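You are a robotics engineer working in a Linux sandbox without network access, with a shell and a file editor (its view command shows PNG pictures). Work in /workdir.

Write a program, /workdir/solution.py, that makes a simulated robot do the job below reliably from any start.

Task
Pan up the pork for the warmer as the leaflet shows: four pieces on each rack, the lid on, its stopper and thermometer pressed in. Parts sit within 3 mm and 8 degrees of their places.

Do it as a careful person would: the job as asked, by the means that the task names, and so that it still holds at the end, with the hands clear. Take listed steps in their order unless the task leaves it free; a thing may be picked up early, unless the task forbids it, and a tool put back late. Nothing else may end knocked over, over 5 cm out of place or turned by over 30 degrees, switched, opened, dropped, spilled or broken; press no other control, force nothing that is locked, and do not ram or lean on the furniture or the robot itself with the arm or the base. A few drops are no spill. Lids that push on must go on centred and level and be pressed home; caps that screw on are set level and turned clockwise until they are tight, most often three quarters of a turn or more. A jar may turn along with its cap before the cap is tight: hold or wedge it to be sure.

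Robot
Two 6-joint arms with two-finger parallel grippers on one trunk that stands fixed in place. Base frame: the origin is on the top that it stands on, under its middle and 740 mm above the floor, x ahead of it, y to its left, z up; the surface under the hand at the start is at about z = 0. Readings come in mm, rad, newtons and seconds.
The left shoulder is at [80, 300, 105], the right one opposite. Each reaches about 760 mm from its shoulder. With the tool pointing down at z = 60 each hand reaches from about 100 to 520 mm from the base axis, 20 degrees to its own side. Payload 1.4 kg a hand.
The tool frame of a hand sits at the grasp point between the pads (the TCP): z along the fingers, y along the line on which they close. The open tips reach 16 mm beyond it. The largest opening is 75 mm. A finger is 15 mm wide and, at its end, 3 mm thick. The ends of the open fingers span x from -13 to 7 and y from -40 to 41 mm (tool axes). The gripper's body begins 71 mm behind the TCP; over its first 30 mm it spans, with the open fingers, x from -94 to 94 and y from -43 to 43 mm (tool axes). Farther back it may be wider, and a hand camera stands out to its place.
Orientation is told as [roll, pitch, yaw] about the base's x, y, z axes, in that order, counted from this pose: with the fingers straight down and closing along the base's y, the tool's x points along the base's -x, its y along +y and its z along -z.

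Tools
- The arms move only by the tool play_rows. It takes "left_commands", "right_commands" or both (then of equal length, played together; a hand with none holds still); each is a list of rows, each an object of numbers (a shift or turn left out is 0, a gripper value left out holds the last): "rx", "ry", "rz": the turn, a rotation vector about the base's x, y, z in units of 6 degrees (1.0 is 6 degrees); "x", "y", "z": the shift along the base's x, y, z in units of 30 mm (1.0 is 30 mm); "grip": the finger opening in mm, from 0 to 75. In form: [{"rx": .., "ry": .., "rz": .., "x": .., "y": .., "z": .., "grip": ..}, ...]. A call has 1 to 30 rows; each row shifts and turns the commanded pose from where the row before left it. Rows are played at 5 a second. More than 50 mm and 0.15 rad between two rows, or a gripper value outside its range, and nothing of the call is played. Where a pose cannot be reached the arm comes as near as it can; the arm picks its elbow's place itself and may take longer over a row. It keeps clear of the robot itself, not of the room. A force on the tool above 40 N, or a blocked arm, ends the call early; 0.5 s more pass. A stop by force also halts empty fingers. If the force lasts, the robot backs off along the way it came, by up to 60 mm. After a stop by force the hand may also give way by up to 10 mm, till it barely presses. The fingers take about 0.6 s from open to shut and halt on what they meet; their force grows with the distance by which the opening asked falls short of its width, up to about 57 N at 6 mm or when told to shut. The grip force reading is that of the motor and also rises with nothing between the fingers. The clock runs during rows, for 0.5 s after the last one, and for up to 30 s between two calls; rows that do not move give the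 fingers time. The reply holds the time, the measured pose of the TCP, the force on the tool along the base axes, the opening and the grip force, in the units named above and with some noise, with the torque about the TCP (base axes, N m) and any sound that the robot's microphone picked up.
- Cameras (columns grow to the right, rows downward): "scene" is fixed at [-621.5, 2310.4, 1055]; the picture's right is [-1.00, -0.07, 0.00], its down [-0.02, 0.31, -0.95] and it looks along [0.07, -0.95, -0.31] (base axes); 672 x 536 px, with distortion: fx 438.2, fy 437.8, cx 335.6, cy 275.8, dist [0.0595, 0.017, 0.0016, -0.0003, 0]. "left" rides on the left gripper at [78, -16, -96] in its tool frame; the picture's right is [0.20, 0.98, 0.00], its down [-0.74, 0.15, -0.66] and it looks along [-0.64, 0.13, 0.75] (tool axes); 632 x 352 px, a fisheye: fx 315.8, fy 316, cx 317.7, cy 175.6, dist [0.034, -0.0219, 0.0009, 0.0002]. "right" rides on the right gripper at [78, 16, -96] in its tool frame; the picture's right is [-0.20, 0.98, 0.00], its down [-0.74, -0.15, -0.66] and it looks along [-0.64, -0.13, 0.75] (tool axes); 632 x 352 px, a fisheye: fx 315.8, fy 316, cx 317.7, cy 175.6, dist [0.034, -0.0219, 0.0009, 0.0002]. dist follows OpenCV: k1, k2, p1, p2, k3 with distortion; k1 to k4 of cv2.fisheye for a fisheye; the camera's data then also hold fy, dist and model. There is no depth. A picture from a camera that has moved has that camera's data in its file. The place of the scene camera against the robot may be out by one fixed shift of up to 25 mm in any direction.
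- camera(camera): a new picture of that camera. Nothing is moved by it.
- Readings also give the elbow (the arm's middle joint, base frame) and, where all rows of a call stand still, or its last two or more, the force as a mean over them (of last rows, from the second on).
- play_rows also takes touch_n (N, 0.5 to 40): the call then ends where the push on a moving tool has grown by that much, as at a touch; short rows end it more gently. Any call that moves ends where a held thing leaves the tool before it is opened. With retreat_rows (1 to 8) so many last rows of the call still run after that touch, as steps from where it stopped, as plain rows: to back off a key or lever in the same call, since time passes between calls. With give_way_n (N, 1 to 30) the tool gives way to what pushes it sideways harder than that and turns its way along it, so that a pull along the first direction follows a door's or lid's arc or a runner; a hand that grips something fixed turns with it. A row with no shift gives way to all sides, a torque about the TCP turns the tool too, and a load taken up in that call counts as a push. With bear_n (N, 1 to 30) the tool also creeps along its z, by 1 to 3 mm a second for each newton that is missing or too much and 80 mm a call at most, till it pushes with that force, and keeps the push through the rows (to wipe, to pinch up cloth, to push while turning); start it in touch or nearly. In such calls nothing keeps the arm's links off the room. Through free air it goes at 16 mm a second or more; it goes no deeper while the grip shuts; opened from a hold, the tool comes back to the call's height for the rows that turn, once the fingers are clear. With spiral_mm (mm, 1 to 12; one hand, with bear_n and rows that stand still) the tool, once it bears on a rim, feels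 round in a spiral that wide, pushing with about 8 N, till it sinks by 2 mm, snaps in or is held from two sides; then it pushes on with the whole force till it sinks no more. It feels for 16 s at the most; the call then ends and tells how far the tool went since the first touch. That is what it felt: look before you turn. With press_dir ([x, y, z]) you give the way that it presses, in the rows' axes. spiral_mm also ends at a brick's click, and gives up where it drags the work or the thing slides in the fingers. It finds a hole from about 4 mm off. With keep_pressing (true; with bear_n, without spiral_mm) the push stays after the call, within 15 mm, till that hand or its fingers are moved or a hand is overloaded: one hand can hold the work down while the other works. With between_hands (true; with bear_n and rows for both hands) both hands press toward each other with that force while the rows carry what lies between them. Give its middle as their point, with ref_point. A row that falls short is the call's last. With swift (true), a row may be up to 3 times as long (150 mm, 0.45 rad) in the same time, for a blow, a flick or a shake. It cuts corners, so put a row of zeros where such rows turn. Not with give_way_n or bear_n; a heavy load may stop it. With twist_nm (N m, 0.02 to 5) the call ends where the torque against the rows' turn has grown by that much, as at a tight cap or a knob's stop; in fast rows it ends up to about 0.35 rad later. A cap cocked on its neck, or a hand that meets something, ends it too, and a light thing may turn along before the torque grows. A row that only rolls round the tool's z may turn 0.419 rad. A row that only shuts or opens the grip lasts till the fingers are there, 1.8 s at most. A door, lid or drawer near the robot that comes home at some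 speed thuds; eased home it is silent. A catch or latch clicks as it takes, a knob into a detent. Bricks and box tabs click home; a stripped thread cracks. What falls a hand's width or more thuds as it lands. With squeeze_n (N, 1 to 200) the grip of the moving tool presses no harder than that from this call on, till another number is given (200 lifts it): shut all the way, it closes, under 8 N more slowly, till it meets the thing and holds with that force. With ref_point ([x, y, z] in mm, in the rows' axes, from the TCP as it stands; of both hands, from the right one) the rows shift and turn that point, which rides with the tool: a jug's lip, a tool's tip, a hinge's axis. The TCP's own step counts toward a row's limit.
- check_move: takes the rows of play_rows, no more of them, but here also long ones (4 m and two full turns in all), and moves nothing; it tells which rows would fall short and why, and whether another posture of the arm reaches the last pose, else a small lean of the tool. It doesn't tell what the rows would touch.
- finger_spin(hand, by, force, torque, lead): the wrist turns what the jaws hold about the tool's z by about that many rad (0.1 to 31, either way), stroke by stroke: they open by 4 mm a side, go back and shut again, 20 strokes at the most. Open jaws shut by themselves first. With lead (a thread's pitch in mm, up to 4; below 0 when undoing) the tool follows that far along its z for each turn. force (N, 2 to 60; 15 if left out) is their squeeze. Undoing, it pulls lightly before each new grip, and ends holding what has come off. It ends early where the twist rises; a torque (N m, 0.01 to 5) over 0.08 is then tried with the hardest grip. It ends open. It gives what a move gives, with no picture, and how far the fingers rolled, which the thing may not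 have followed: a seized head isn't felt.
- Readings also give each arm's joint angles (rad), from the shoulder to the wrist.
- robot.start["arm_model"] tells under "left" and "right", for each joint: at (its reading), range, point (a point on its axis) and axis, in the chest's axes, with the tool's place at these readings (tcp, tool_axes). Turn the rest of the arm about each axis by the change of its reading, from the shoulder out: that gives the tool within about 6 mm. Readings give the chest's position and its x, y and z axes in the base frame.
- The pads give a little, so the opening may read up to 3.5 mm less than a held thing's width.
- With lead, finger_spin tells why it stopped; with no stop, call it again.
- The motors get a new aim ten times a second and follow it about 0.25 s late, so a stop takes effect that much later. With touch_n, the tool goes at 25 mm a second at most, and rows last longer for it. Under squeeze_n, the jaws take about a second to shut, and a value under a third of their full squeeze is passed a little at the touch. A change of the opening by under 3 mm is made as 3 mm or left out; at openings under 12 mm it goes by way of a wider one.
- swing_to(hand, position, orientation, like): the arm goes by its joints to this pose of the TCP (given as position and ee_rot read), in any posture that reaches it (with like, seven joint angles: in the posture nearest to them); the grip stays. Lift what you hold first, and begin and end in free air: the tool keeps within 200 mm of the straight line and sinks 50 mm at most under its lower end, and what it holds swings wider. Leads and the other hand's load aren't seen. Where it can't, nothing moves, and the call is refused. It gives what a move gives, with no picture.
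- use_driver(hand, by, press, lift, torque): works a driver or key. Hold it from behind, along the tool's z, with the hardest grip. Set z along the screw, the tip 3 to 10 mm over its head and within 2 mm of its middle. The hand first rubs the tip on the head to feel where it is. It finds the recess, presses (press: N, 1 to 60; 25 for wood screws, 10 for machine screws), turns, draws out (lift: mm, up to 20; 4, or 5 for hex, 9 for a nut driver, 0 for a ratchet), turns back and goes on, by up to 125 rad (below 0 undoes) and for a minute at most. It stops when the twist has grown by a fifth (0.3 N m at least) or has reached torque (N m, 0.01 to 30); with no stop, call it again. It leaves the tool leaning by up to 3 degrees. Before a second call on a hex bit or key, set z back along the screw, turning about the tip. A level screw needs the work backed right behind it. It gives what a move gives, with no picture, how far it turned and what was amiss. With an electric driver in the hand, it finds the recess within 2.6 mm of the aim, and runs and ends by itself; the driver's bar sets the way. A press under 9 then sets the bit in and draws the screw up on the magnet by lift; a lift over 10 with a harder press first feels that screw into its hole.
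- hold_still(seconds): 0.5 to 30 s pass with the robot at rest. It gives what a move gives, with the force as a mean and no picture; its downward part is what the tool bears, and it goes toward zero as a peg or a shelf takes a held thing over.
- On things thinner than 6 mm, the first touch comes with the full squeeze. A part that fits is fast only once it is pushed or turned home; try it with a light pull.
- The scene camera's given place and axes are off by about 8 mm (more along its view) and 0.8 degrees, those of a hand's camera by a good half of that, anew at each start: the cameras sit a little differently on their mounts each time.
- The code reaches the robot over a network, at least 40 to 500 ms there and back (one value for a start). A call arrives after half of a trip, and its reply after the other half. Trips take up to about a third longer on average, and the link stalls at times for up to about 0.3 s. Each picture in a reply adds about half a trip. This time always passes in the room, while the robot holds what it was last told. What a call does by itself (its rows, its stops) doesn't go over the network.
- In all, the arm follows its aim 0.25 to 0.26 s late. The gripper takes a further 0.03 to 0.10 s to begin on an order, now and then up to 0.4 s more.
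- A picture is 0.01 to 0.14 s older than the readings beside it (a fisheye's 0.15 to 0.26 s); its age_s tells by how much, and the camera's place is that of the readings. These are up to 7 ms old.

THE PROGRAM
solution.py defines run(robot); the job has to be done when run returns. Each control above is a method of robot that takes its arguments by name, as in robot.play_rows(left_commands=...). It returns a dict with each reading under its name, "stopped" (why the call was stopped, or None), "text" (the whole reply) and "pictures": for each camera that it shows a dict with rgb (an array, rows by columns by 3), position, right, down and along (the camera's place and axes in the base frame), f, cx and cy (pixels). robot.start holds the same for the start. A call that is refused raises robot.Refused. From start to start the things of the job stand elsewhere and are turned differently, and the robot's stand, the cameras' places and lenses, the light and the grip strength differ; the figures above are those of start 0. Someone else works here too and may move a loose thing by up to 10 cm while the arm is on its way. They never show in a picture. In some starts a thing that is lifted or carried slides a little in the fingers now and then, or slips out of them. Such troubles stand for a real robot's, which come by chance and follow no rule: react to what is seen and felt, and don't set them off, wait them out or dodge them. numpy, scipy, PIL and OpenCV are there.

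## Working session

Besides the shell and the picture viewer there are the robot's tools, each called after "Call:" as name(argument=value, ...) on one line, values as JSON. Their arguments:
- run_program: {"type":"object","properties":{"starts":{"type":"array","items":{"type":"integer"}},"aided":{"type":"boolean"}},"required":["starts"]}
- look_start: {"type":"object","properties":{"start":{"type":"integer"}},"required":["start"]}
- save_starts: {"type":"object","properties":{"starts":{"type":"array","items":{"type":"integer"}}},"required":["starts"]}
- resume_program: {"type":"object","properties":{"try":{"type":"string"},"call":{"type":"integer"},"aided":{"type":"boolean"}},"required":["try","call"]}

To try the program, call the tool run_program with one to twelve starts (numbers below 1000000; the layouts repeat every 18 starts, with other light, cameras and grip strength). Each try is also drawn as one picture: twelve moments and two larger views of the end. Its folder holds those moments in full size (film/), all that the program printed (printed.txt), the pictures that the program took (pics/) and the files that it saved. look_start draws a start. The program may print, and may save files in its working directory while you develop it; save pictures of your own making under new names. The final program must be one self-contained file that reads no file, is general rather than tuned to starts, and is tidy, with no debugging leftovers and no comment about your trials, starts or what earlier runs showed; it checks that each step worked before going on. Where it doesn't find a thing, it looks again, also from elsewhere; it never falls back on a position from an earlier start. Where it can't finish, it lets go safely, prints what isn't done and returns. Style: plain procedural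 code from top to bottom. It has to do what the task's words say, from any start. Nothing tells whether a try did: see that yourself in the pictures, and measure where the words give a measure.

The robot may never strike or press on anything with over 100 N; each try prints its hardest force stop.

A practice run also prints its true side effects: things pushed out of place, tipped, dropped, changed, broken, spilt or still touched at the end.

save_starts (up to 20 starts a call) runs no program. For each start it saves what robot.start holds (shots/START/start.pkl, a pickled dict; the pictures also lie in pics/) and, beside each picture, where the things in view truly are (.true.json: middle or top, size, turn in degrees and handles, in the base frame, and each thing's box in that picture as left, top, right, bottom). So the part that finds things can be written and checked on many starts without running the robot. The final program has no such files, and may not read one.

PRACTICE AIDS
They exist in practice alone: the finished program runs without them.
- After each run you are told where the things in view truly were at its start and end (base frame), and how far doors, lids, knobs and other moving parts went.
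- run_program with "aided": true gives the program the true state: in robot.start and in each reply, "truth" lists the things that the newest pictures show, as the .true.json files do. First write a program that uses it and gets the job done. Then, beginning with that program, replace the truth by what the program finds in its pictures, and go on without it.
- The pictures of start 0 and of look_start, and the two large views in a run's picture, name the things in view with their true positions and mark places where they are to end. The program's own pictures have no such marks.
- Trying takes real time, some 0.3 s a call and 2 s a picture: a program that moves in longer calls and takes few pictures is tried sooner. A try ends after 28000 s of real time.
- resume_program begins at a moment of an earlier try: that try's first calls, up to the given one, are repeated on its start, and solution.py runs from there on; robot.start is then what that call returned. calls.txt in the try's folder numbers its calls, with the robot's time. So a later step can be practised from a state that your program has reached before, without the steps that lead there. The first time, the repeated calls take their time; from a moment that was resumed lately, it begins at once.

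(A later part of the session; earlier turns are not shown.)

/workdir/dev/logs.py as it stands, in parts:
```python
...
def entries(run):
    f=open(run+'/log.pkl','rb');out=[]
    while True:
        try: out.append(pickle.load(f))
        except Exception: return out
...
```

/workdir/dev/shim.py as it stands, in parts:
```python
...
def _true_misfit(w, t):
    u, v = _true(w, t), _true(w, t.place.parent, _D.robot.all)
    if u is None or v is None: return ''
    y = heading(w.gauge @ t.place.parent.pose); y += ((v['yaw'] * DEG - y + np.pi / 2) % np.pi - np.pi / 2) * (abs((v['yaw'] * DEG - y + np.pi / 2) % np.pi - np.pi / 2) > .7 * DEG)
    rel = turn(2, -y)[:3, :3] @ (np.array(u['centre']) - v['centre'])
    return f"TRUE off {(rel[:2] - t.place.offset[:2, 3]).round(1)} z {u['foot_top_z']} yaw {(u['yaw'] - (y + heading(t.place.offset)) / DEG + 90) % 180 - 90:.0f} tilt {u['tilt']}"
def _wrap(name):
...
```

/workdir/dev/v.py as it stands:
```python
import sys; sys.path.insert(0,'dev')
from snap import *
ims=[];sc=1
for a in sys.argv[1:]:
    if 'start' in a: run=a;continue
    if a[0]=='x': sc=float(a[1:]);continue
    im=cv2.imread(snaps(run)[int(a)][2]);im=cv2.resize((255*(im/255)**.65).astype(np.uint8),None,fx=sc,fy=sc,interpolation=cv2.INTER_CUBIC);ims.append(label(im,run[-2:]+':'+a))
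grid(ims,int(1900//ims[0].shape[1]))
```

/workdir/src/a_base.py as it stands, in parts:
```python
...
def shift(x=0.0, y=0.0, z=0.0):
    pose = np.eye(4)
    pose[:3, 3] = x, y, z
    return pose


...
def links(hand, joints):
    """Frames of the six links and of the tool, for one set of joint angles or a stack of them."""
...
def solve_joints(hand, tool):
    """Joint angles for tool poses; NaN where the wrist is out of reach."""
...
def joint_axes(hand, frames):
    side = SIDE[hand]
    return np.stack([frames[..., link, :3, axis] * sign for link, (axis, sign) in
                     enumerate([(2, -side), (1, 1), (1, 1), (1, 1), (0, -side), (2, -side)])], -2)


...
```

```bash
cd /workdir; cat > dev/p5.py <<'E'
import sys,glob; sys.path.insert(0,'dev')
from lib import *
from scipy.optimize import least_squares
np.set_printoptions(precision=3,suppress=True,linewidth=200)
D=[]
for run in sorted(glob.glob('runs/009_start*')):
    L=entries(run)
    for i,(n,name,a,d) in enumerate(L):
        if 'bear_n' in a and 'spiral_mm' not in a and not d['stopped'] and 'out of reach' not in d['text']:
            h='left' if 'left_commands' in a else 'right'
            p=[x for x in L[:i] if h+'_position' in x[3] and x[1]=='play_rows'][-1]
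            if 'bear_n' in p[2]: continue
            q0,q1=(np.delete(x[h+'_joint angles'],2) for x in(p[3],d));F=np.array(d[h+'_wrist_force']);T=np.array(d[h+'_ft_torque'])
            fr=links(h,q1);ax=joint_axes(h,fr);tau=np.cross(ax,fr[6,:3,3]-fr[:6,:3,3])@F/1000+ax@T
            D.append((h,q0,q1,tau,F,T,run[-2:],n,'snap' in d['text']))
def res(x):
    return np.concatenate([q1-x[:6]*tau-solve_joints(h,shift(z=-d)@links(h,q0)[6]) for (h,q0,q1,tau,*_),d in zip(D,x[6:])])
r=least_squares(lambda x:np.nan_to_num(res(x)),np.r_[np.full(6,.02),np.full(len(D),40.)],x_scale=np.r_[np.full(6,.01),np.full(len(D),10.)])
print(1/r.x[:6],np.sqrt(np.mean(r.fun.reshape(-1,6)**2,0)))
for x,d,e in zip(D,r.x[6:],r.fun.reshape(-1,6)): print(x[6:],round(d),x[4],x[5],x[3].round(1),e)
E
python3 dev/p5.py
```

```text
[109.255  81.119  80.695  11.322  12.601  11.459] [0.004 0.01  0.009 0.009 0.019 0.007]
('t1', 644, True) 77 [-4.3 -9.6 14.4] [0.23 0.04 0.06] [-0.4 -8.1 -3.9 -0.1 -0.7  0.2] [-0.003  0.017  0.004  0.006  0.019 -0.008]
('t1', 673, False) 62 [-7.9  1.  16. ] [-0.17  0.12 -0.04] [-0.4 -4.  -4.2  0.  -0.6  0.2] [-0.003 -0.004 -0.009 -0.009 -0.013  0.002]
('t1', 689, False) 52 [-6.4  1.9 19.4] [-0.14  0.17  0.  ] [-0.7 -4.6 -4.7  0.3  0.   0.1] [ 0.    -0.003  0.009  0.01  -0.009 -0.007]
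('t1', 705, False) 18 [-4.3  0.4 19.5] [-0.02  0.03 -0.02] [-0.2 -4.9 -5.   0.  -0.3  0.1] [-0.     0.041  0.024  0.021  0.02  -0.007]
('11', 678, True) 54 [-5.  -8.5 24.3] [-0.11 -0.07  0.  ] [ 0.1 -6.  -6.1  0.4  0.  -0.1] [ 0.003 -0.006  0.01   0.01  -0.001  0.01 ]
('11', 717, True) 80 [  0.1 -10.9  24. ] [-0.17  0.05  0.02] [-1.2 -9.  -5.9  0.3 -0.2  0.1] [ 0.007  0.02   0.009  0.01  -0.022  0.002]
('14', 791, True) 57 [-6.9  0.1 21.7] [-0.09  0.13  0.03] [ 0.2 -5.1 -6.1 -0.5 -0.7  0.2] [-0.007 -0.004  0.012  0.012  0.009 -0.007]
('14', 820, True) 56 [-9.6  2.9 22.7] [-0.1  -0.14 -0.02] [-0.3 -5.9 -5.4  0.6 -0.1  0.1] [ 0.001  0.001 -0.01  -0.009 -0.001  0.01 ]
('14', 841, True) 60 [-7.8  3.5 22.8] [-0.14  0.47 -0.05] [-0.5 -5.4 -5.9  0.  -0.4  0.2] [-0.005 -0.007  0.001  0.    -0.016  0.001]
('14', 866, True) 63 [-8.1  2.2 20.6] [0.02 0.25 0.02] [-0.2 -5.4 -5.3  0.  -0.2  0.1] [ 0.002 -0.01  -0.008 -0.008 -0.013  0.006]
('14', 895, True) 61 [-7.6  1.1 19.6] [-0.07  0.1  -0.01] [ 0.1 -5.6 -5.2 -0.1 -0.5  0.2] [-0.001 -0.016  0.003  0.002  0.01  -0.002]
('14', 922, True) 64 [-9.4  1.5 22.5] [0.02 0.14 0.  ] [ 0.1 -6.6 -5.7  0.1 -0.5  0.2] [-0.008 -0.003  0.004  0.003  0.014 -0.005]
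('14', 948, True) 62 [-8.7  3.2 21.7] [-0.02  0.1  -0.01] [-0.4 -6.6 -5.5  0.1 -0.3  0.1] [-0.006 -0.001  0.006  0.006 -0.013 -0.004]
('14', 971, True) 65 [-9.2  2.7 23.2] [ 0.06  0.17 -0.05] [-0.1 -7.1 -5.7  0.2 -0.2  0.1] [-0.003 -0.007  0.009  0.008 -0.005  0.005]
('14', 994, True) 66 [-9.7  2.2 21.8] [-0.02  0.13 -0.05] [ 0.  -6.8 -5.1  0.5 -0.3  0.1] [ 0.001 -0.007 -0.006 -0.006  0.014  0.006]
('15', 486, False) 80 [-8.3 -0.5 16.4] [-0.09  0.27 -0.02] [ 0.1 -4.2 -5.  -0.8 -0.8  0.2] [ 0.001 -0.015 -0.011 -0.011 -0.026  0.011]
('15', 516, True) 66 [-11.2   0.2  22.7] [0.01 0.06 0.02] [-0.  -7.4 -5.1  0.8  0.   0. ] [-0.002  0.001 -0.005 -0.005  0.001 -0.002]
('t2', 599, True) 59 [-9.6 -0.4 22.1] [ 0.09  0.08 -0.04] [ 0.1 -4.3 -6.   0.  -0.6  0.1] [-0.001 -0.003 -0.012 -0.013  0.006 -0.004]
('t2', 622, True) 50 [-8.8  1.6 24.2] [-0.03  0.32  0.03] [-0.3 -4.5 -6.2  0.2 -0.3  0.2] [ 0.001 -0.003  0.007  0.008  0.014 -0.001]
('t2', 647, True) 54 [-10.4   1.1  25.4] [-0.11  0.49 -0.05] [-0.1 -4.9 -6.4  0.4 -0.5  0.2] [ 0.003 -0.001 -0.001 -0.001  0.024 -0.004]
('t2', 672, True) 54 [-8.9 -0.5 23.5] [ 0.03  0.04 -0.03] [ 0.3 -5.3 -6.2  0.  -0.6  0.1] [ 0.005 -0.002  0.006  0.006  0.037  0.   ]
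('t2', 699, True) 53 [-9.8  0.2 24.3] [-0.08  0.31 -0.03] [ 0.1 -5.3 -6.1  0.3 -0.6  0.2] [ 0.002  0.005  0.001  0.001  0.047 -0.002]
('t2', 719, True) 61 [-9.4  1.2 22.1] [ 0.04  0.08 -0.05] [-0.1 -5.4 -6.1 -0.2 -0.5  0.1] [-0.01  -0.006  0.005  0.005 -0.001 -0.003]
('t2', 744, True) 55 [-8.8  1.6 24. ] [-0.01  0.18  0.02] [-0.2 -5.8 -6.2  0.1 -0.4  0.2] [-0.001  0.003  0.014  0.014  0.012 -0.008]
('t2', 770, True) 63 [-10.5   1.   21.2] [-0.05  0.1   0.01] [-0.  -5.5 -5.4  0.2 -0.6  0.2] [-0.004 -0.007 -0.008 -0.008  0.02  -0.009]
('t2', 793, True) 55 [-9.3  2.5 24.2] [-0.11  0.31  0.03] [-0.5 -6.1 -6.   0.3 -0.4  0.3] [ 0.001  0.002  0.009  0.009  0.018 -0.009]
('t4', 493, True) 80 [-7.1 -1.2 17.4] [-0.27  0.12 -0.01] [ 0.1 -4.6 -5.3 -1.  -1.1  0.3] [ 0.002 -0.009 -0.005 -0.006 -0.026  0.021]
('t4', 520, True) 69 [-10.4  -1.9  21. ] [ 0.07 -0.08  0.01] [ 0.2 -6.4 -5.2  0.2 -0.2  0.1] [-0.005 -0.002 -0.018 -0.016 -0.014 -0.   ]
('t4', 546, True) 61 [-10.4  -2.5  23.7] [ 0.07 -0.08  0.  ] [ 0.4 -7.3 -5.7  0.4 -0.1  0. ] [-0.006  0.008  0.002  0.003  0.003 -0.004]
('t4', 566, False) 79 [-6.  -2.5 18.8] [0.03 0.18 0.04] [ 0.7 -5.8 -5.2 -0.5 -1.   0.2] [-0.004  0.007 -0.01  -0.007 -0.02   0.001]
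('t4', 585, False) 48 [-8.1 -1.8 23.7] [-0.2   0.33 -0.02] [-0.  -5.1 -5.6  0.5  0.2 -0.1] [ 0.002  0.    -0.001 -0.001 -0.013  0.007]
('t4', 599, False) 53 [-8.6 -2.6 23.9] [-0.08  0.24  0.03] [ 0.1 -5.5 -5.5  0.7  0.3 -0.2] [-0.001 -0.002 -0.007 -0.007 -0.027  0.005]
('t5', 757, True) 82 [-6.5  0.8 17.4] [-0.37  0.15 -0.02] [-0.3 -4.6 -5.2 -0.9 -1.2  0.4] [-0.004 -0.012 -0.006 -0.007 -0.045  0.02 ]
('t5', 780, False) 61 [-12.3   0.5  23.2] [-0.09  0.07 -0.05] [-0.4 -6.4 -5.6  0.5 -0.3  0.1] [-0.002  0.004 -0.019 -0.017 -0.006  0.002]
('t5', 795, True) 63 [-8.3  2.7 22.8] [-0.38  0.57 -0.09] [-0.9 -6.1 -5.3  0.5 -0.6  0.4] [-0.007 -0.006 -0.003 -0.003  0.001 -0.009]
('t5', 817, True) 64 [-11.3  -2.8  22.3] [ 0.28 -0.15  0.  ] [ 0.7 -7.1 -5.1  0.6  0.3 -0.2] [ 0.    -0.001 -0.009 -0.008 -0.011  0.006]
```

```bash
cd /workdir; for s in 0 1 2 3 4 5 8 10 11 13 14 15; do echo == $s; grep -a "PLACED.*rack\|INSPECT.*rack.*TRUE\|PLACED lid\|INSPECT lid.*TRUE" runs/009_start$s/dev.txt | sed 's/err.*=> //; s/TRUE off/T/' | cut -c1-150 | head -9; done
```

```text
== 0
[70 177s] PLACED low rack [0.4 0.6 0.4] T [-0.  1.] z [4.0, 45.0] yaw -0 tilt 0
[72 181s] INSPECT low rack 2 err [ 0.3  0.1 -1.3] yaw -0.0 tilt 0/0 [0.8 0.7 0.5] T [-0.  1.] z [4.0, 45.0] yaw -0 tilt 0
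[362 730s] PLACED tall rack [0.7 1.1 0.5] T [-0.1  3. ] z [4.0, 97.0] yaw 0 tilt 0
[364 736s] INSPECT tall rack 3 err [-1.  -1.1 -1.5] yaw -0.4 tilt 0/0 [1.4 0.9 0.5] T [-0.1  3. ] z [4.0, 97.0] yaw 0 tilt 0
== 1
[72 144s] PLACED low rack [0.6 0.5 0.2] T [0. 0.] z [4.0, 45.0] yaw -0 tilt 0
[74 148s] INSPECT low rack 2 err [ 0.8  0.2 -1.1] yaw -0.2 tilt 0/0 [0.8 0.4 0.2] T [0. 0.] z [4.0, 45.0] yaw 0 tilt 0
[351 533s] PLACED tall rack [0.6 0.7 0.7] T [-1.  0.] z [4.0, 97.0] yaw -1 tilt 0
[353 536s] INSPECT tall rack 3 err [ 1.3 -2.2 -0.9] yaw 0.6 tilt 0/0 [0.4 0.6 0.6] T [-1.  0.] z [4.0, 97.0] yaw -1 tilt 0
[614 951s] PLACED lid [1.5 1.2 1.4] T [0. 0.] z [55.0, 168.0] yaw 0 tilt 0
[618 961s] INSPECT lid 4 err [ 1.3 -2.  -0.3] yaw 0.2 tilt 1/0 [1.3 0.7 1.1] T [0. 0.] z [55.0, 168.0] yaw 0 tilt 0
== 2
[73 148s] PLACED low rack [0.5 0.2 0.1] T [-1.  0.] z [4.0, 45.0] yaw 0 tilt 0
[75 153s] INSPECT low rack 2 err [ 0.3  0.5 -0.8] yaw -0.1 tilt 0/0 [0.4 0.2 0.2] T [-1.  0.] z [4.0, 45.0] yaw 0 tilt 0
[314 522s] PLACED tall rack [0.3 0.3 0.2] T [0. 0.] z [4.0, 97.0] yaw -0 tilt 0
[316 526s] INSPECT tall rack 3 err [ 0.4 -0.4 -0.2] yaw 0.4 tilt 0/0 [0.3 0.2 0.2] T [0. 0.] z [4.0, 97.0] yaw -0 tilt 0
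[521 833s] PLACED lid [4.3 0.5 1.7] T [-2.  0.] z [55.0, 168.0] yaw 0 tilt 0
[525 843s] INSPECT lid 4 err [-1.4 -0.9 -0.5] yaw 0.0 tilt 1/0 [3.  0.6 1.4] T [-2.  0.] z [55.0, 168.0] yaw 0 tilt 0
[543 866s] PLACED lid [2.7 2.4 1.5] T [-1. -1.] z [55.0, 168.0] yaw 0 tilt 0
[548 881s] INSPECT lid 4 err [ 0.1 -0.2 -2.4] yaw -0.1 tilt 2/0 [2.  1.4 2. ] T [-1. -1.] z [55.0, 168.0] yaw 0 tilt 0
== 3
[72 148s] PLACED low rack [0.9 0.3 0.1] T [-1. -0.] z [4.0, 45.0] yaw 0 tilt 0
[74 151s] INSPECT low rack 2 err [ 0.1 -0.6 -0.8] yaw -0.2 tilt 0/0 [0.8 0.3 0.2] T [-1. -0.] z [4.0, 45.0] yaw 0 tilt 0
[388 616s] INSPECT tall rack 3 err [-0.1  7.6  1.4] yaw -0.9 tilt 3/4 [5.9 4.5 3.3] T [ -1.7 -20. ] z [3.0, 106.0] yaw 0 tilt 4
[410 646s] PLACED tall rack [6.3 0.  0.4] T [ -0.7 -17. ] z [3.0, 106.0] yaw 0 tilt 4
[412 650s] INSPECT tall rack 3 err [-0.7  6.5  0.5] yaw -0.6 tilt 2/4 [6.2 3.7 2.5] T [ -0.7 -17. ] z [3.0, 106.0] yaw 0 tilt 4
[434 678s] PLACED tall rack [8.4 1.7 3.2] T [  1.4 -14. ] z [3.0, 106.0] yaw 1 tilt 4
[436 683s] INSPECT tall rack 3 err [-2.1  3.5 -0.4] yaw -0.4 tilt 3/4 [7.3 2.8 3.2] T [  1.4 -14. ] z [3.0, 106.0] yaw 0 tilt 4
[460 716s] INSPECT tall rack 3 err [-1.9  5.1  1.2] yaw -0.9 tilt 2/4 [7.1 4.7 2.6] T [  3.3 -13.9] z [3.0, 106.0] yaw 1 tilt 4
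[485 749s] PLACED tall rack [5.6 4.2 3.5] T [  0.3 -12. ] z [3.0, 106.0] yaw 1 tilt 4
== 4
[67 164s] PLACED low rack [1.5 0.4 0.2] T [ 0. -1.] z [4.0, 45.0] yaw -0 tilt 0
[69 168s] INSPECT low rack 2 err [ 0.8 -0.6 -0.9] yaw 0.3 tilt 0/0 [1.4 0.3 0.2] T [ 0. -1.] z [4.0, 45.0] yaw -0 tilt 0
[221 428s] PLACED tall rack [0.5 0.6 0.2] T [ 0. -1.] z [4.0, 97.0] yaw -0 tilt 0
[223 432s] INSPECT tall rack 3 err [ 0.2  0.2 -0.7] yaw 0.0 tilt 0/0 [0.3 0.4 0.2] T [ 0. -1.] z [4.0, 97.0] yaw -0 tilt 0
[466 864s] PLACED lid [0.2 2.5 0.9] T [ 2.1 -1.9] z [55.0, 168.0] yaw -0 tilt 0
[470 871s] INSPECT lid 4 err [ 1.6 -1.2  1.7] yaw 0.3 tilt 1/0 [0.6 2.6 0.7] T [ 2.1 -1.9] z [55.0, 168.0] yaw -0 tilt 0
== 5
[71 150s] PLACED low rack [2.3 0.3 0.1] T [-1.  2.] z [4.0, 45.0] yaw -0 tilt 0
[73 154s] INSPECT low rack 2 err [-0.8  0.4 -0.8] yaw -0.0 tilt 0/0 [2.5 0.3 0.2] T [-1.  2.] z [4.0, 45.0] yaw -0 tilt 0
[95 183s] PLACED low rack [0.7 0.3 0.2] T [-1.  0.] z [4.0, 45.0] yaw -0 tilt 0
[97 186s] INSPECT low rack 2 err [-0.9  0.7 -0.7] yaw 0.2 tilt 0/0 [0.6 0.1 0.2] T [-1.  0.] z [4.0, 45.0] yaw -0 tilt 0
[302 523s] PLACED tall rack [3.1 0.9 3.1] T [ -0. -26.] z [2.0, 106.0] yaw -0 tilt 4
[304 526s] INSPECT tall rack 3 err [ 1.   9.9 -2.1] yaw -0.0 tilt 0/4 [13.   1.1  0.5] T [ -0.1 -26. ] z [2.0, 106.0] yaw -0 tilt 4
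[309 535s] INSPECT tall rack 3 err [ 0.8 10.   0.8] yaw 0.1 tilt 3/4 [10.1  4.1  3.1] T [ -0.1 -26. ] z [2.0, 106.0] yaw -0 tilt 4
[338 575s] PLACED tall rack [2.4 0.3 0.5] T [ -1. -14.] z [4.0, 97.0] yaw 0 tilt 0
[340 579s] INSPECT tall rack 3 err [1.1 9.3 0. ] yaw -0.2 tilt 1/0 [2.  0.6 0.4] T [ -1. -14.] z [4.0, 97.0] yaw 0 tilt 0
== 8
[69 168s] PLACED low rack [0.8 0.2 0.2] T [ 1. -1.] z [4.0, 45.0] yaw -0 tilt 0
[71 173s] INSPECT low rack 2 err [-0.4 -0.1 -0.8] yaw 0.1 tilt 0/0 [0.7 0.2 0.3] T [ 1. -1.] z [4.0, 45.0] yaw -0 tilt 0
[234 481s] PLACED tall rack [3.8 0.8 3.3] T [ -1. -26.] z [2.0, 106.0] yaw -0 tilt 4
[236 486s] INSPECT tall rack 3 err [ 0.  21.5 -1.5] yaw -0.2 tilt 3/4 [1.6 1.8 3.1] T [ -1.1 -26. ] z [2.0, 106.0] yaw -0 tilt 4
[566 1117s] PLACED lid [14.1  3.4  2.9] T [ -1. -11.] z [54.0, 179.0] yaw 0 tilt 4
[570 1127s] INSPECT lid 4 err [-0.7  1.1  0.1] yaw 0.3 tilt 4/4 [14.3  4.7  3.4] T [ -1. -11.] z [54.0, 179.0] yaw -0 tilt 4
[599 1175s] PLACED lid [14.6  4.4  4.7] T [-1. -8.] z [53.0, 186.0] yaw 0 tilt 6
[604 1193s] INSPECT lid 4 err [ 0.6  1.7 -2.1] yaw -0.2 tilt 5/6 [13.9  6.9  5.2] T [-1. -8.] z [53.0, 186.0] yaw 0 tilt 6
[634 1247s] PLACED lid [6.9 0.  0.3] T [-2. -9.] z [52.0, 187.0] yaw 0 tilt 7
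== 10
[69 144s] PLACED low rack [1.1 0.2 0.2] T [  0.5 -11. ] z [4.0, 45.0] yaw 0 tilt 0
[71 150s] INSPECT low rack 2 err [ -0.9 -12.6  -0.5] yaw -0.4 tilt 0/0 [1.1 0.1 0.1] T [  0.5 -11. ] z [4.0, 45.0] yaw 0 tilt 0
[353 581s] PLACED tall rack [2.  0.5 0.1] T [-1.1 -2. ] z [4.0, 97.0] yaw 1 tilt 0
[355 585s] INSPECT tall rack 3 err [ 0.9 -1.  -0.2] yaw -0.5 tilt 0/0 [1.9 0.3 0.1] T [-1.1 -2. ] z [4.0, 97.0] yaw 0 tilt 0
== 11
[72 175s] PLACED low rack [0.8 0.2 0.4] T [0. 0.] z [4.0, 45.0] yaw 0 tilt 0
[74 182s] INSPECT low rack 2 err [-0.   0.4 -0.7] yaw -0.2 tilt 1/0 [0.7 0.1 0.6] T [0. 0.] z [4.0, 45.0] yaw 0 tilt 0
[341 652s] PLACED tall rack [0.9 0.3 0.3] T [0. 0.] z [4.0, 97.0] yaw 1 tilt 0
[343 659s] INSPECT tall rack 3 err [-1.6  0.2 -0.2] yaw -0.2 tilt 0/0 [0.9 0.  0.2] T [0. 0.] z [4.0, 97.0] yaw 0 tilt 0
[625 1195s] PLACED lid [1.2 0.6 0.6] T [ 2.  -0.2] z [55.0, 168.0] yaw 0 tilt 0
[629 1206s] INSPECT lid 4 err [-2.4  0.1 -0.1] yaw -0.4 tilt 0/0 [2.1 0.9 0.1] T [ 2.  -0.2] z [55.0, 168.0] yaw 0 tilt 0
[651 1240s] PLACED lid [1.1 0.8 0.4] T [-1.1 -0.9] z [55.0, 168.0] yaw 0 tilt 0
[656 1254s] INSPECT lid 4 err [-2.  -0.2 -0.3] yaw -0.4 tilt 0/0 [1.4 0.8 0.3] T [-1.1 -0.9] z [55.0, 168.0] yaw 0 tilt 0
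[726 1389s] INSPECT lid 4 err [-4.7 -1.9  0.1] yaw 0.5 tilt 1/0 [1.  1.2 0.4] T [ 3.  -0.3] z [55.0, 168.0] yaw -1 tilt 0
== 13
[67 151s] PLACED low rack [0.5 0.1 0.1] T [ 1. -1.] z [4.0, 45.0] yaw -0 tilt 0
[69 154s] INSPECT low rack 2 err [-1.3  0.9 -0.4] yaw 0.3 tilt 0/0 [0.6 0.1 0.1] T [ 1. -1.] z [4.0, 45.0] yaw -0 tilt 0
[346 578s] PLACED tall rack [4.6 3.4 2.2] T [-3.  0.] z [3.0, 107.0] yaw -0 tilt 2
[348 582s] INSPECT tall rack 3 err [-1.2 -0.7 -0.9] yaw -0.6 tilt 2/2 [4.5 3.7 2.2] T [-3.  0.] z [3.0, 107.0] yaw -0 tilt 2
[369 609s] PLACED tall rack [5.  3.6 2.1] T [-3.  0.] z [3.0, 107.0] yaw -0 tilt 2
[371 612s] INSPECT tall rack 3 err [-1.2 -0.6 -0.7] yaw -0.4 tilt 2/2 [4.9 4.  2.2] T [-3.  0.] z [3.0, 107.0] yaw -0 tilt 2
[392 640s] PLACED tall rack [5.5 3.4 2.3] T [-4.  1.] z [3.0, 107.0] yaw -1 tilt 2
[394 645s] INSPECT tall rack 3 err [-0.6 -1.9 -1.2] yaw 0.2 tilt 2/2 [5.6 3.4 2.4] T [-4.  1.] z [3.0, 107.0] yaw -1 tilt 2
[418 679s] PLACED tall rack [5.  3.5 2.2] T [-3. -1.] z [3.0, 107.0] yaw -0 tilt 2
== 14
[71 174s] PLACED low rack [0.9 0.3 0.2] T [ 1. -0.] z [4.0, 45.0] yaw -0 tilt 0
[73 181s] INSPECT low rack 2 err [ 0.8  0.1 -1.2] yaw 0.3 tilt 0/0 [1.2 0.5 0.2] T [ 1. -0.] z [4.0, 45.0] yaw -0 tilt 0
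[316 628s] PLACED tall rack [1.4 0.4 0.1] T [-0. -2.] z [4.0, 97.0] yaw -0 tilt 0
[318 633s] INSPECT tall rack 3 err [-0.8  0.7 -0.9] yaw 0.5 tilt 0/0 [1.3 0.3 0.1] T [-0. -2.] z [4.0, 97.0] yaw -0 tilt 0
[739 1465s] PLACED lid [1.4 0.5 1.6] T [-1. -2.] z [55.0, 168.0] yaw -0 tilt 0
[743 1477s] INSPECT lid 4 err [ 0.1 -1.8 -0.9] yaw 0.4 tilt 2/0 [1.4 0.4 1.6] T [-1. -2.] z [55.0, 168.0] yaw -0 tilt 0
== 15
[77 154s] PLACED low rack [0.4 0.1 0.1] T [-0.  1.] z [4.0, 45.0] yaw 0 tilt 0
[79 157s] INSPECT low rack 2 err [ 0.6  0.2 -0.4] yaw -0.2 tilt 0/0 [0.5 0.  0.1] T [-0.  1.] z [4.0, 45.0] yaw 0 tilt 0
[257 414s] PLACED tall rack [0.4 0.7 0.1] T [0. 0.] z [4.0, 97.0] yaw 0 tilt 0
[259 417s] INSPECT tall rack 3 err [-1.7 -2.4 -0.6] yaw -0.4 tilt 0/0 [0.1 0.4 0.2] T [0. 0.] z [4.0, 97.0] yaw 0 tilt 0
[462 727s] PLACED lid [2.7 1.2 0.2] T [ 2. -1.] z [55.0, 168.0] yaw 0 tilt 0
[466 733s] INSPECT lid 4 err [2.4 2.1 0.9] yaw -0.4 tilt 1/0 [0.6 1.7 0.7] T [ 2. -1.] z [55.0, 168.0] yaw 0 tilt 0
```

```bash
cd /workdir; g(){ awk -v a=$2 -v b=$3 '{n=substr($1,2)+0} n>=a&&n<=b' runs/009_start$1/dev.txt | grep -av settle | cut -c1-${4:-210}; }; g 8 205 236; echo; g 5 275 304; echo; g 10 45 71; echo; g 3 360 388
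```

```text
[207 431s]   look tal:0.9/0.50/0 lea:0.3/0.88/0 | tall rack True err [ 0.7 35.7 -0.2] yaw 0.2 tilt 0/0
[207 431s] INSPECT tall rack 3 err [ 1.8 36.8 -0.4] yaw 0.5 tilt 0/0 => err [ 0.7 35.7 -0.2] yaw 0.2 tilt 0/0
[207 431s] PLAN left tall rack 3 [395. 577.   0.] -> [293. 254.   4.]  cost 1.6 lean 16 tilt -0 cpu 60
[209 437s]   look tal:0.9/0.54/3 lea:0.5/0.72/1 | tall rack True err [ 0.7 35.3 -1.5] yaw 0.2 tilt 1/0
[212 442s]   FOLLOW tall rack 3 False [0. 0. 0.] err [ 0.7 35.3 -1.5] yaw 0.2 tilt 1/0
[212 442s]   look tal!:0.9/0.32/3 lea:0.3/0.72/2 | tall rack True err [ 0.7 35.3 -1.5] yaw 0.2 tilt 1/0
[215 447s]   grip (0, 200) 3.3 56.1
[218 454s]   held True [-10.1   0.7   2. ] [-0.4  0.3 -0.1] err [ 1.  24.3  1. ] yaw 0.2 tilt 1/1
[218 454s]   look gra:0.3/0.57/1 low:0.2/0.67/1 lid!:0.4/0.27/4 pan:0.3/0.57/0 por!:0.5/0.35/0 por:0.3/0.77/1 por:0.6/0.69/3 | pan True err [ 0.2 -0.6 -0. ] yaw 0.1 tilt 0/0
[221 461s]   held True [0.  0.2 0.4] [-0.2  0.2 -0.2] err [ 1.1 23.7  0.3] yaw 0.1 tilt 0/0
[221 461s]   look gra:0.2/0.53/7 low:0.2/0.48/0 pan:0.2/0.80/5 hol:1.0/0.45/25 por:0.3/0.62/0 por!:0.3/0.28/1 | None
[231 477s]   grip (36,) 36.3 0.1
[234 481s]   look gra:0.4/0.87/2 low:0.2/0.70/1 tal:0.9/0.45/5 pan!:0.5/0.31/6 por:0.4/0.78/0 por:0.4/0.42/1 | tall rack True err [-0.4 19.7 -2.6] yaw -0.6 tilt 3/4
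[234 481s] PLACED tall rack [3.8 0.8 3.3] TRUE off [ -1. -26.] z [2.0, 106.0] yaw -0 tilt 4
[236 486s]   look low:0.2/0.52/1 tal:0.9/0.66/27 pan:0.7/0.55/6 | tall rack True err [ 0.  21.5 -1.5] yaw -0.2 tilt 3/4
[236 486s] INSPECT tall rack 3 err [-0.4 19.7 -2.6] yaw -0.6 tilt 3/4 => err [ 0.  21.5 -1.5] yaw -0.2 tilt 3/4 [1.6 1.8 3.1] TRUE off [ -1.1 -26. ] z [2.0, 106.0] yaw -0 tilt 4
[236 486s] PLAN right pork 13 [ 415. -168.   17.] -> [296. 149.  69.]  cost 3.1 lean 49 tilt 0 cpu 62

[275 484s]   look tal:0.9/0.59/2 lid:0.5/0.42/1 lea:0.4/0.72/1 | tall rack True err [ 0.6 22.  -1. ] yaw -0.1 tilt 0/0
[278 488s]   look tal:0.9/0.46/2 lid!:0.5/0.37/2 lea:0.3/0.54/1 | tall rack True err [ 0.6 22.  -1.2] yaw 0.0 tilt 0/0
[283 495s]   grip (0, 200) 3.6 57.2
[286 501s]   held True [ 0.5  0.5 -0.1] [-0.3  0.1 -0.2] err [ 1.  22.2  0.4] yaw -0.2 tilt 1/1
[286 501s]   FOLLOW pan 0 False [0. 0. 0.] err [ 0.5 -2.2  0.1] yaw 0.1 tilt 0/0
[286 501s]   look gra:0.3/0.54/1 lid:0.3/0.46/2 the!:0.6/0.33/1 pan!:0.3/0.37/1 por:0.3/0.40/0 por:0.4/0.43/1 por:0.4/0.49/0 | pan True err [ 0.5 -2.2  0.1] yaw 0.1 tilt 0/0
[289 506s]   held True [ 0.1 -0.2  0. ] [0.1 0.2 0. ] err [ 0.9 22.3  0.3] yaw 0.3 tilt 0/0
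[289 506s]   look gra:0.2/0.70/1 the:1.0/0.63/1 hol:0.9/0.54/9 por!:0.3/0.32/0 | None
[299 519s]   grip (36,) 35.5 0.0
[302 523s]   look gra:0.3/0.86/1 tal:0.9/0.47/5 lid!:0.3/0.23/4 the:1.0/0.62/0 pan!:0.5/0.30/19 | tall rack True err [-0.2 18.4 -2.4] yaw -0.9 tilt 3/4
[302 523s] PLACED tall rack [3.1 0.9 3.1] TRUE off [ -0. -26.] z [2.0, 106.0] yaw -0 tilt 4
[304 526s]   FOLLOW tall rack 3 True [10.5  1.7  0.2] err [ 1.   9.9 -2.1] yaw -0.0 tilt 0/4
[304 526s]   look low:0.2/0.58/0 tal!:0.9/0.62/29 lid:0.7/0.76/3 the:1.0/0.55/1 pan:0.8/0.56/7 por:0.6/0.44/0 tal:0.9/0.65/12 | tall rack True err [ 1.   9.9 -2.1] yaw -0.0 tilt 0/4
[304 526s] INSPECT tall rack 3 err [-0.2 18.4 -2.4] yaw -0.9 tilt 3/4 => err [ 1.   9.9 -2.1] yaw -0.0 tilt 0/4 [13.   1.1  0.5] TRUE off [ -0.1 -26. ] z [2.0, 106.0] yaw -0 tilt 4
[304 526s] PLAN left tall rack 3 [339. 252.   5.] -> [326. 252.   4.]  cost 0.2 lean 16 tilt 0 cpu 64

[46 109s]   look low:0.9/0.72/2 | low rack True err [-0.3 -9.1 -0.8] yaw 0.0 tilt 0/0
[49 113s]   look low:0.9/0.59/1 | low rack True err [-0.3 -9.3 -0.8] yaw -0.0 tilt 0/0
[51 116s]   grip (0, 200) 3.4 59.8
[54 124s]   held True [ 0.3  0.2 -0.3] [-0.5 -0.2 -0.4] err [ -0.7 -13.6   0.3] yaw 0.6 tilt 1/0
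[54 124s]   FOLLOW pan 0 False [0. 0. 0.] err [1.6 1.3 0.1] yaw -0.4 tilt 0/0
[54 124s]   look gra:0.2/0.70/20 lid:0.2/0.43/18 por:0.8/0.77/3 por:0.3/0.55/0 por:0.3/0.52/1 | pan True err [1.6 1.3 0.1] yaw -0.4 tilt 0/0
[57 129s]   held True [-0.1  0.2  0.3] [0.2 0.1 0.1] err [ -0.4 -12.7  -0.1] yaw 0.2 tilt 1/1
[57 129s]   look tal!:0.4/0.35/1 lid!:0.2/0.38/1 pan:0.4/0.68/2 por:0.7/0.85/1 | None
[66 141s]   grip (36,) 35.3 0.0
[69 144s]   look gra:0.2/0.64/3 low:0.9/0.78/0 tal!:0.7/0.41/10 lid:0.2/0.63/2 pan:0.6/0.81/3 por:0.8/0.82/1 por:0.4/0.70/1 por:0.2/0.75/1 | low rack True err [ -0.9 -12.7  -0.1] yaw -0.3 tilt 0/0
[69 144s] PLACED low rack [1.1 0.2 0.2] TRUE off [  0.5 -11. ] z [4.0, 45.0] yaw 0 tilt 0
[71 150s]   look low:0.9/0.79/5 pan:0.7/0.68/2 por:1.0/0.77/1 por:0.3/0.62/3 | low rack True err [ -0.9 -12.6  -0.5] yaw -0.4 tilt 0/0
[71 150s] INSPECT low rack 2 err [ -0.9 -12.7  -0.1] yaw -0.3 tilt 0/0 => err [ -0.9 -12.6  -0.5] yaw -0.4 tilt 0/0 [1.1 0.1 0.1] TRUE off [  0.5 -11. ] z [4.0, 45.0] yaw 0 tilt 0
[71 150s] PLAN right pork 10 [399. -80.  17.] -> [235.  73.  13.]  cost 1.1 lean 9 tilt 0 cpu 52

[360 572s]   look tal:0.8/0.79/1 lea:0.4/0.82/2 | tall rack True err [-1.1  5.9 -0.5] yaw 0.1 tilt 0/0
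[360 572s] INSPECT tall rack 3 err [ 0.8  6.6 -0.5] yaw 0.3 tilt 0/0 => err [-1.1  5.9 -0.5] yaw 0.1 tilt 0/0
[360 572s] PLAN left tall rack 3 [429. 617.  -0.] -> [343. 254.   4.]  cost 2.5 lean 24 tilt 0 cpu 66
[362 577s]   look tal:0.9/0.64/1 lea:0.3/0.76/2 | tall rack True err [-0.9  5.8 -1. ] yaw -0.1 tilt 0/0
[365 581s]   look tal:0.9/0.48/2 lid:0.2/0.52/2 lea:0.3/0.75/3 | tall rack True err [-0.2  6.  -1.1] yaw 0.1 tilt 0/0
[368 585s]   grip (0, 200) 3.6 58.0
[371 591s]   held True [4.5 0.5 1. ] [-0.2  2.5  0.1] err [-0.4  8.9  0.8] yaw -1.0 tilt 3/3
[371 591s]   look gra:0.2/0.42/1 lid:0.4/0.52/2 sto:0.9/0.53/2 pan:0.3/0.46/1 hol!:0.9/0.32/3 por:0.5/0.46/1 por:0.3/0.51/0 | pan True err [-1.4 -3.5  0.2] yaw -0.8 tilt 0/0
[374 596s]   held True [-0.4  0.1  0.4] [-0.2 -0.2 -0.1] err [-0.   9.5 -0.5] yaw -0.4 tilt 2/2
[374 596s]   look lid!:0.3/0.36/3 sto!:0.6/0.39/2 hol:0.8/0.38/11 por!:0.3/0.19/3 | None
[384 609s]   TEXT stopped in row 1 (left hand): the force on the tool passed its limit at 40 N (the readings are from after the stop); the commanded pose is now the measured one | ['stops so far: 1, the hardest
[384 609s] RECOVER <run_path>.Setback: the left arm was stopped: stopped in row 1 (left hand): the force on the tool passed its limit at 40 N (the readings are from after the stop); the commanded pose is now th
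[385 610s]   grip (36,) 35.5 0.1
[388 616s]   look low:0.4/0.62/1 tal:0.9/0.81/6 lid:0.9/0.63/8 pan:0.6/0.59/1 | tall rack True err [-0.1  7.6  1.4] yaw -0.9 tilt 3/4
[388 616s] INSPECT tall rack 3 err [  0.    7.6 -13.1] yaw -0.9 tilt 0/2 => err [-0.1  7.6  1.4] yaw -0.9 tilt 3/4 [5.9 4.5 3.3] TRUE off [ -1.7 -20. ] z [3.0, 106.0] yaw 0 tilt 4
[388 616s] PLAN left tall rack 3 [349. 253.   9.] -> [343. 254.   4.]  cost 2.8 lean 45 tilt -0 cpu 67
```

```bash
cd /workdir; cat dev/snap.py; python3 dev/v.py x1.5 009_start8 207 236 009_start10 44 71
```

```text
from lib import *
import io
_KINDS={k.name:k for k in WANTED}
NAME={'pan':'small roaster pan','low rack':'low pan rack','tall rack':'tall pan rack','lid':'domed pan lid','grate':'cooling grate','pork':'pork piece','stopper':'vent stopper','thermometer':'pan thermometer','leaflet':'leaflet'}
def loads(b,robot=None):
    u=pickle.Unpickler(io.BytesIO(b));u.persistent_load=lambda k:Record if k=='Record' else robot if k=='robot' else _KINDS[k];return u.load()
_R={}
def snaps(run):
    if run not in _R:
        L=[e for e in entries('/workdir/runs/'+run) if e[1]=='camera' and e[2]['camera']!='scene'];files=sorted(f for f in glob.glob('/workdir/runs/'+run+'/pics/*t.png') if '/000_' not in f)
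        files=files[len(files)-len(L):]
        _R[run]={n:(a['camera'],d,f) for (n,_,a,d),f in zip(L,files) if 'world' in d}
    return _R[run]
def snap(run,n):
    """world as it was before the picture of call n, its arm, the picture and the truth"""
    h,d,f=snaps(run)[n];rgb=cv2.imread(f)[...,::-1].copy()
    w=loads(d['world'],Record(camera=lambda camera:{'pictures':{camera:{'rgb':rgb}}}));return w,w.arms[h],rgb,d.get('truth',[])
def one(w,kind): return [t for t in w.things if t.kind is kind][0]
def true_of(w,t,T):
    us=[u for u in T if u['name']==NAME.get(t.kind.name)];c=middle(t.kind,w.gauge@t.pose)
    return min(us,key=lambda u:length(c-u['centre'])) if us else None
def label(im,s): cv2.putText(im,str(s),(5,im.shape[0]-8),0,.7,(0,255,255),2);return im
if __name__=='__main__':
    import sys
    kinds=[_KINDS[k.replace('_',' ')] for k in sys.argv[1].split(',')];ims=[]
    for a in sys.argv[2:]:
        if 'start' in a: run=a;continue
        w,arm,rgb,T=snap(run,int(a));v=look(w,arm);aim(w,v);sets=[]
        for t in w.things:
            if t.kind in kinds and t.pose is not None:
                f=fit(v,t.kind,t.pose,np.diag([.3,.3,.3,.002,.002,.002])**2,blinds(w,t))
                if hasattr(f,'edges'): sets.append((f.edges,f.found))
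        ims.append(label(show(rgb,sets,v.camera,1.5),a))
    grid(ims,2)
```

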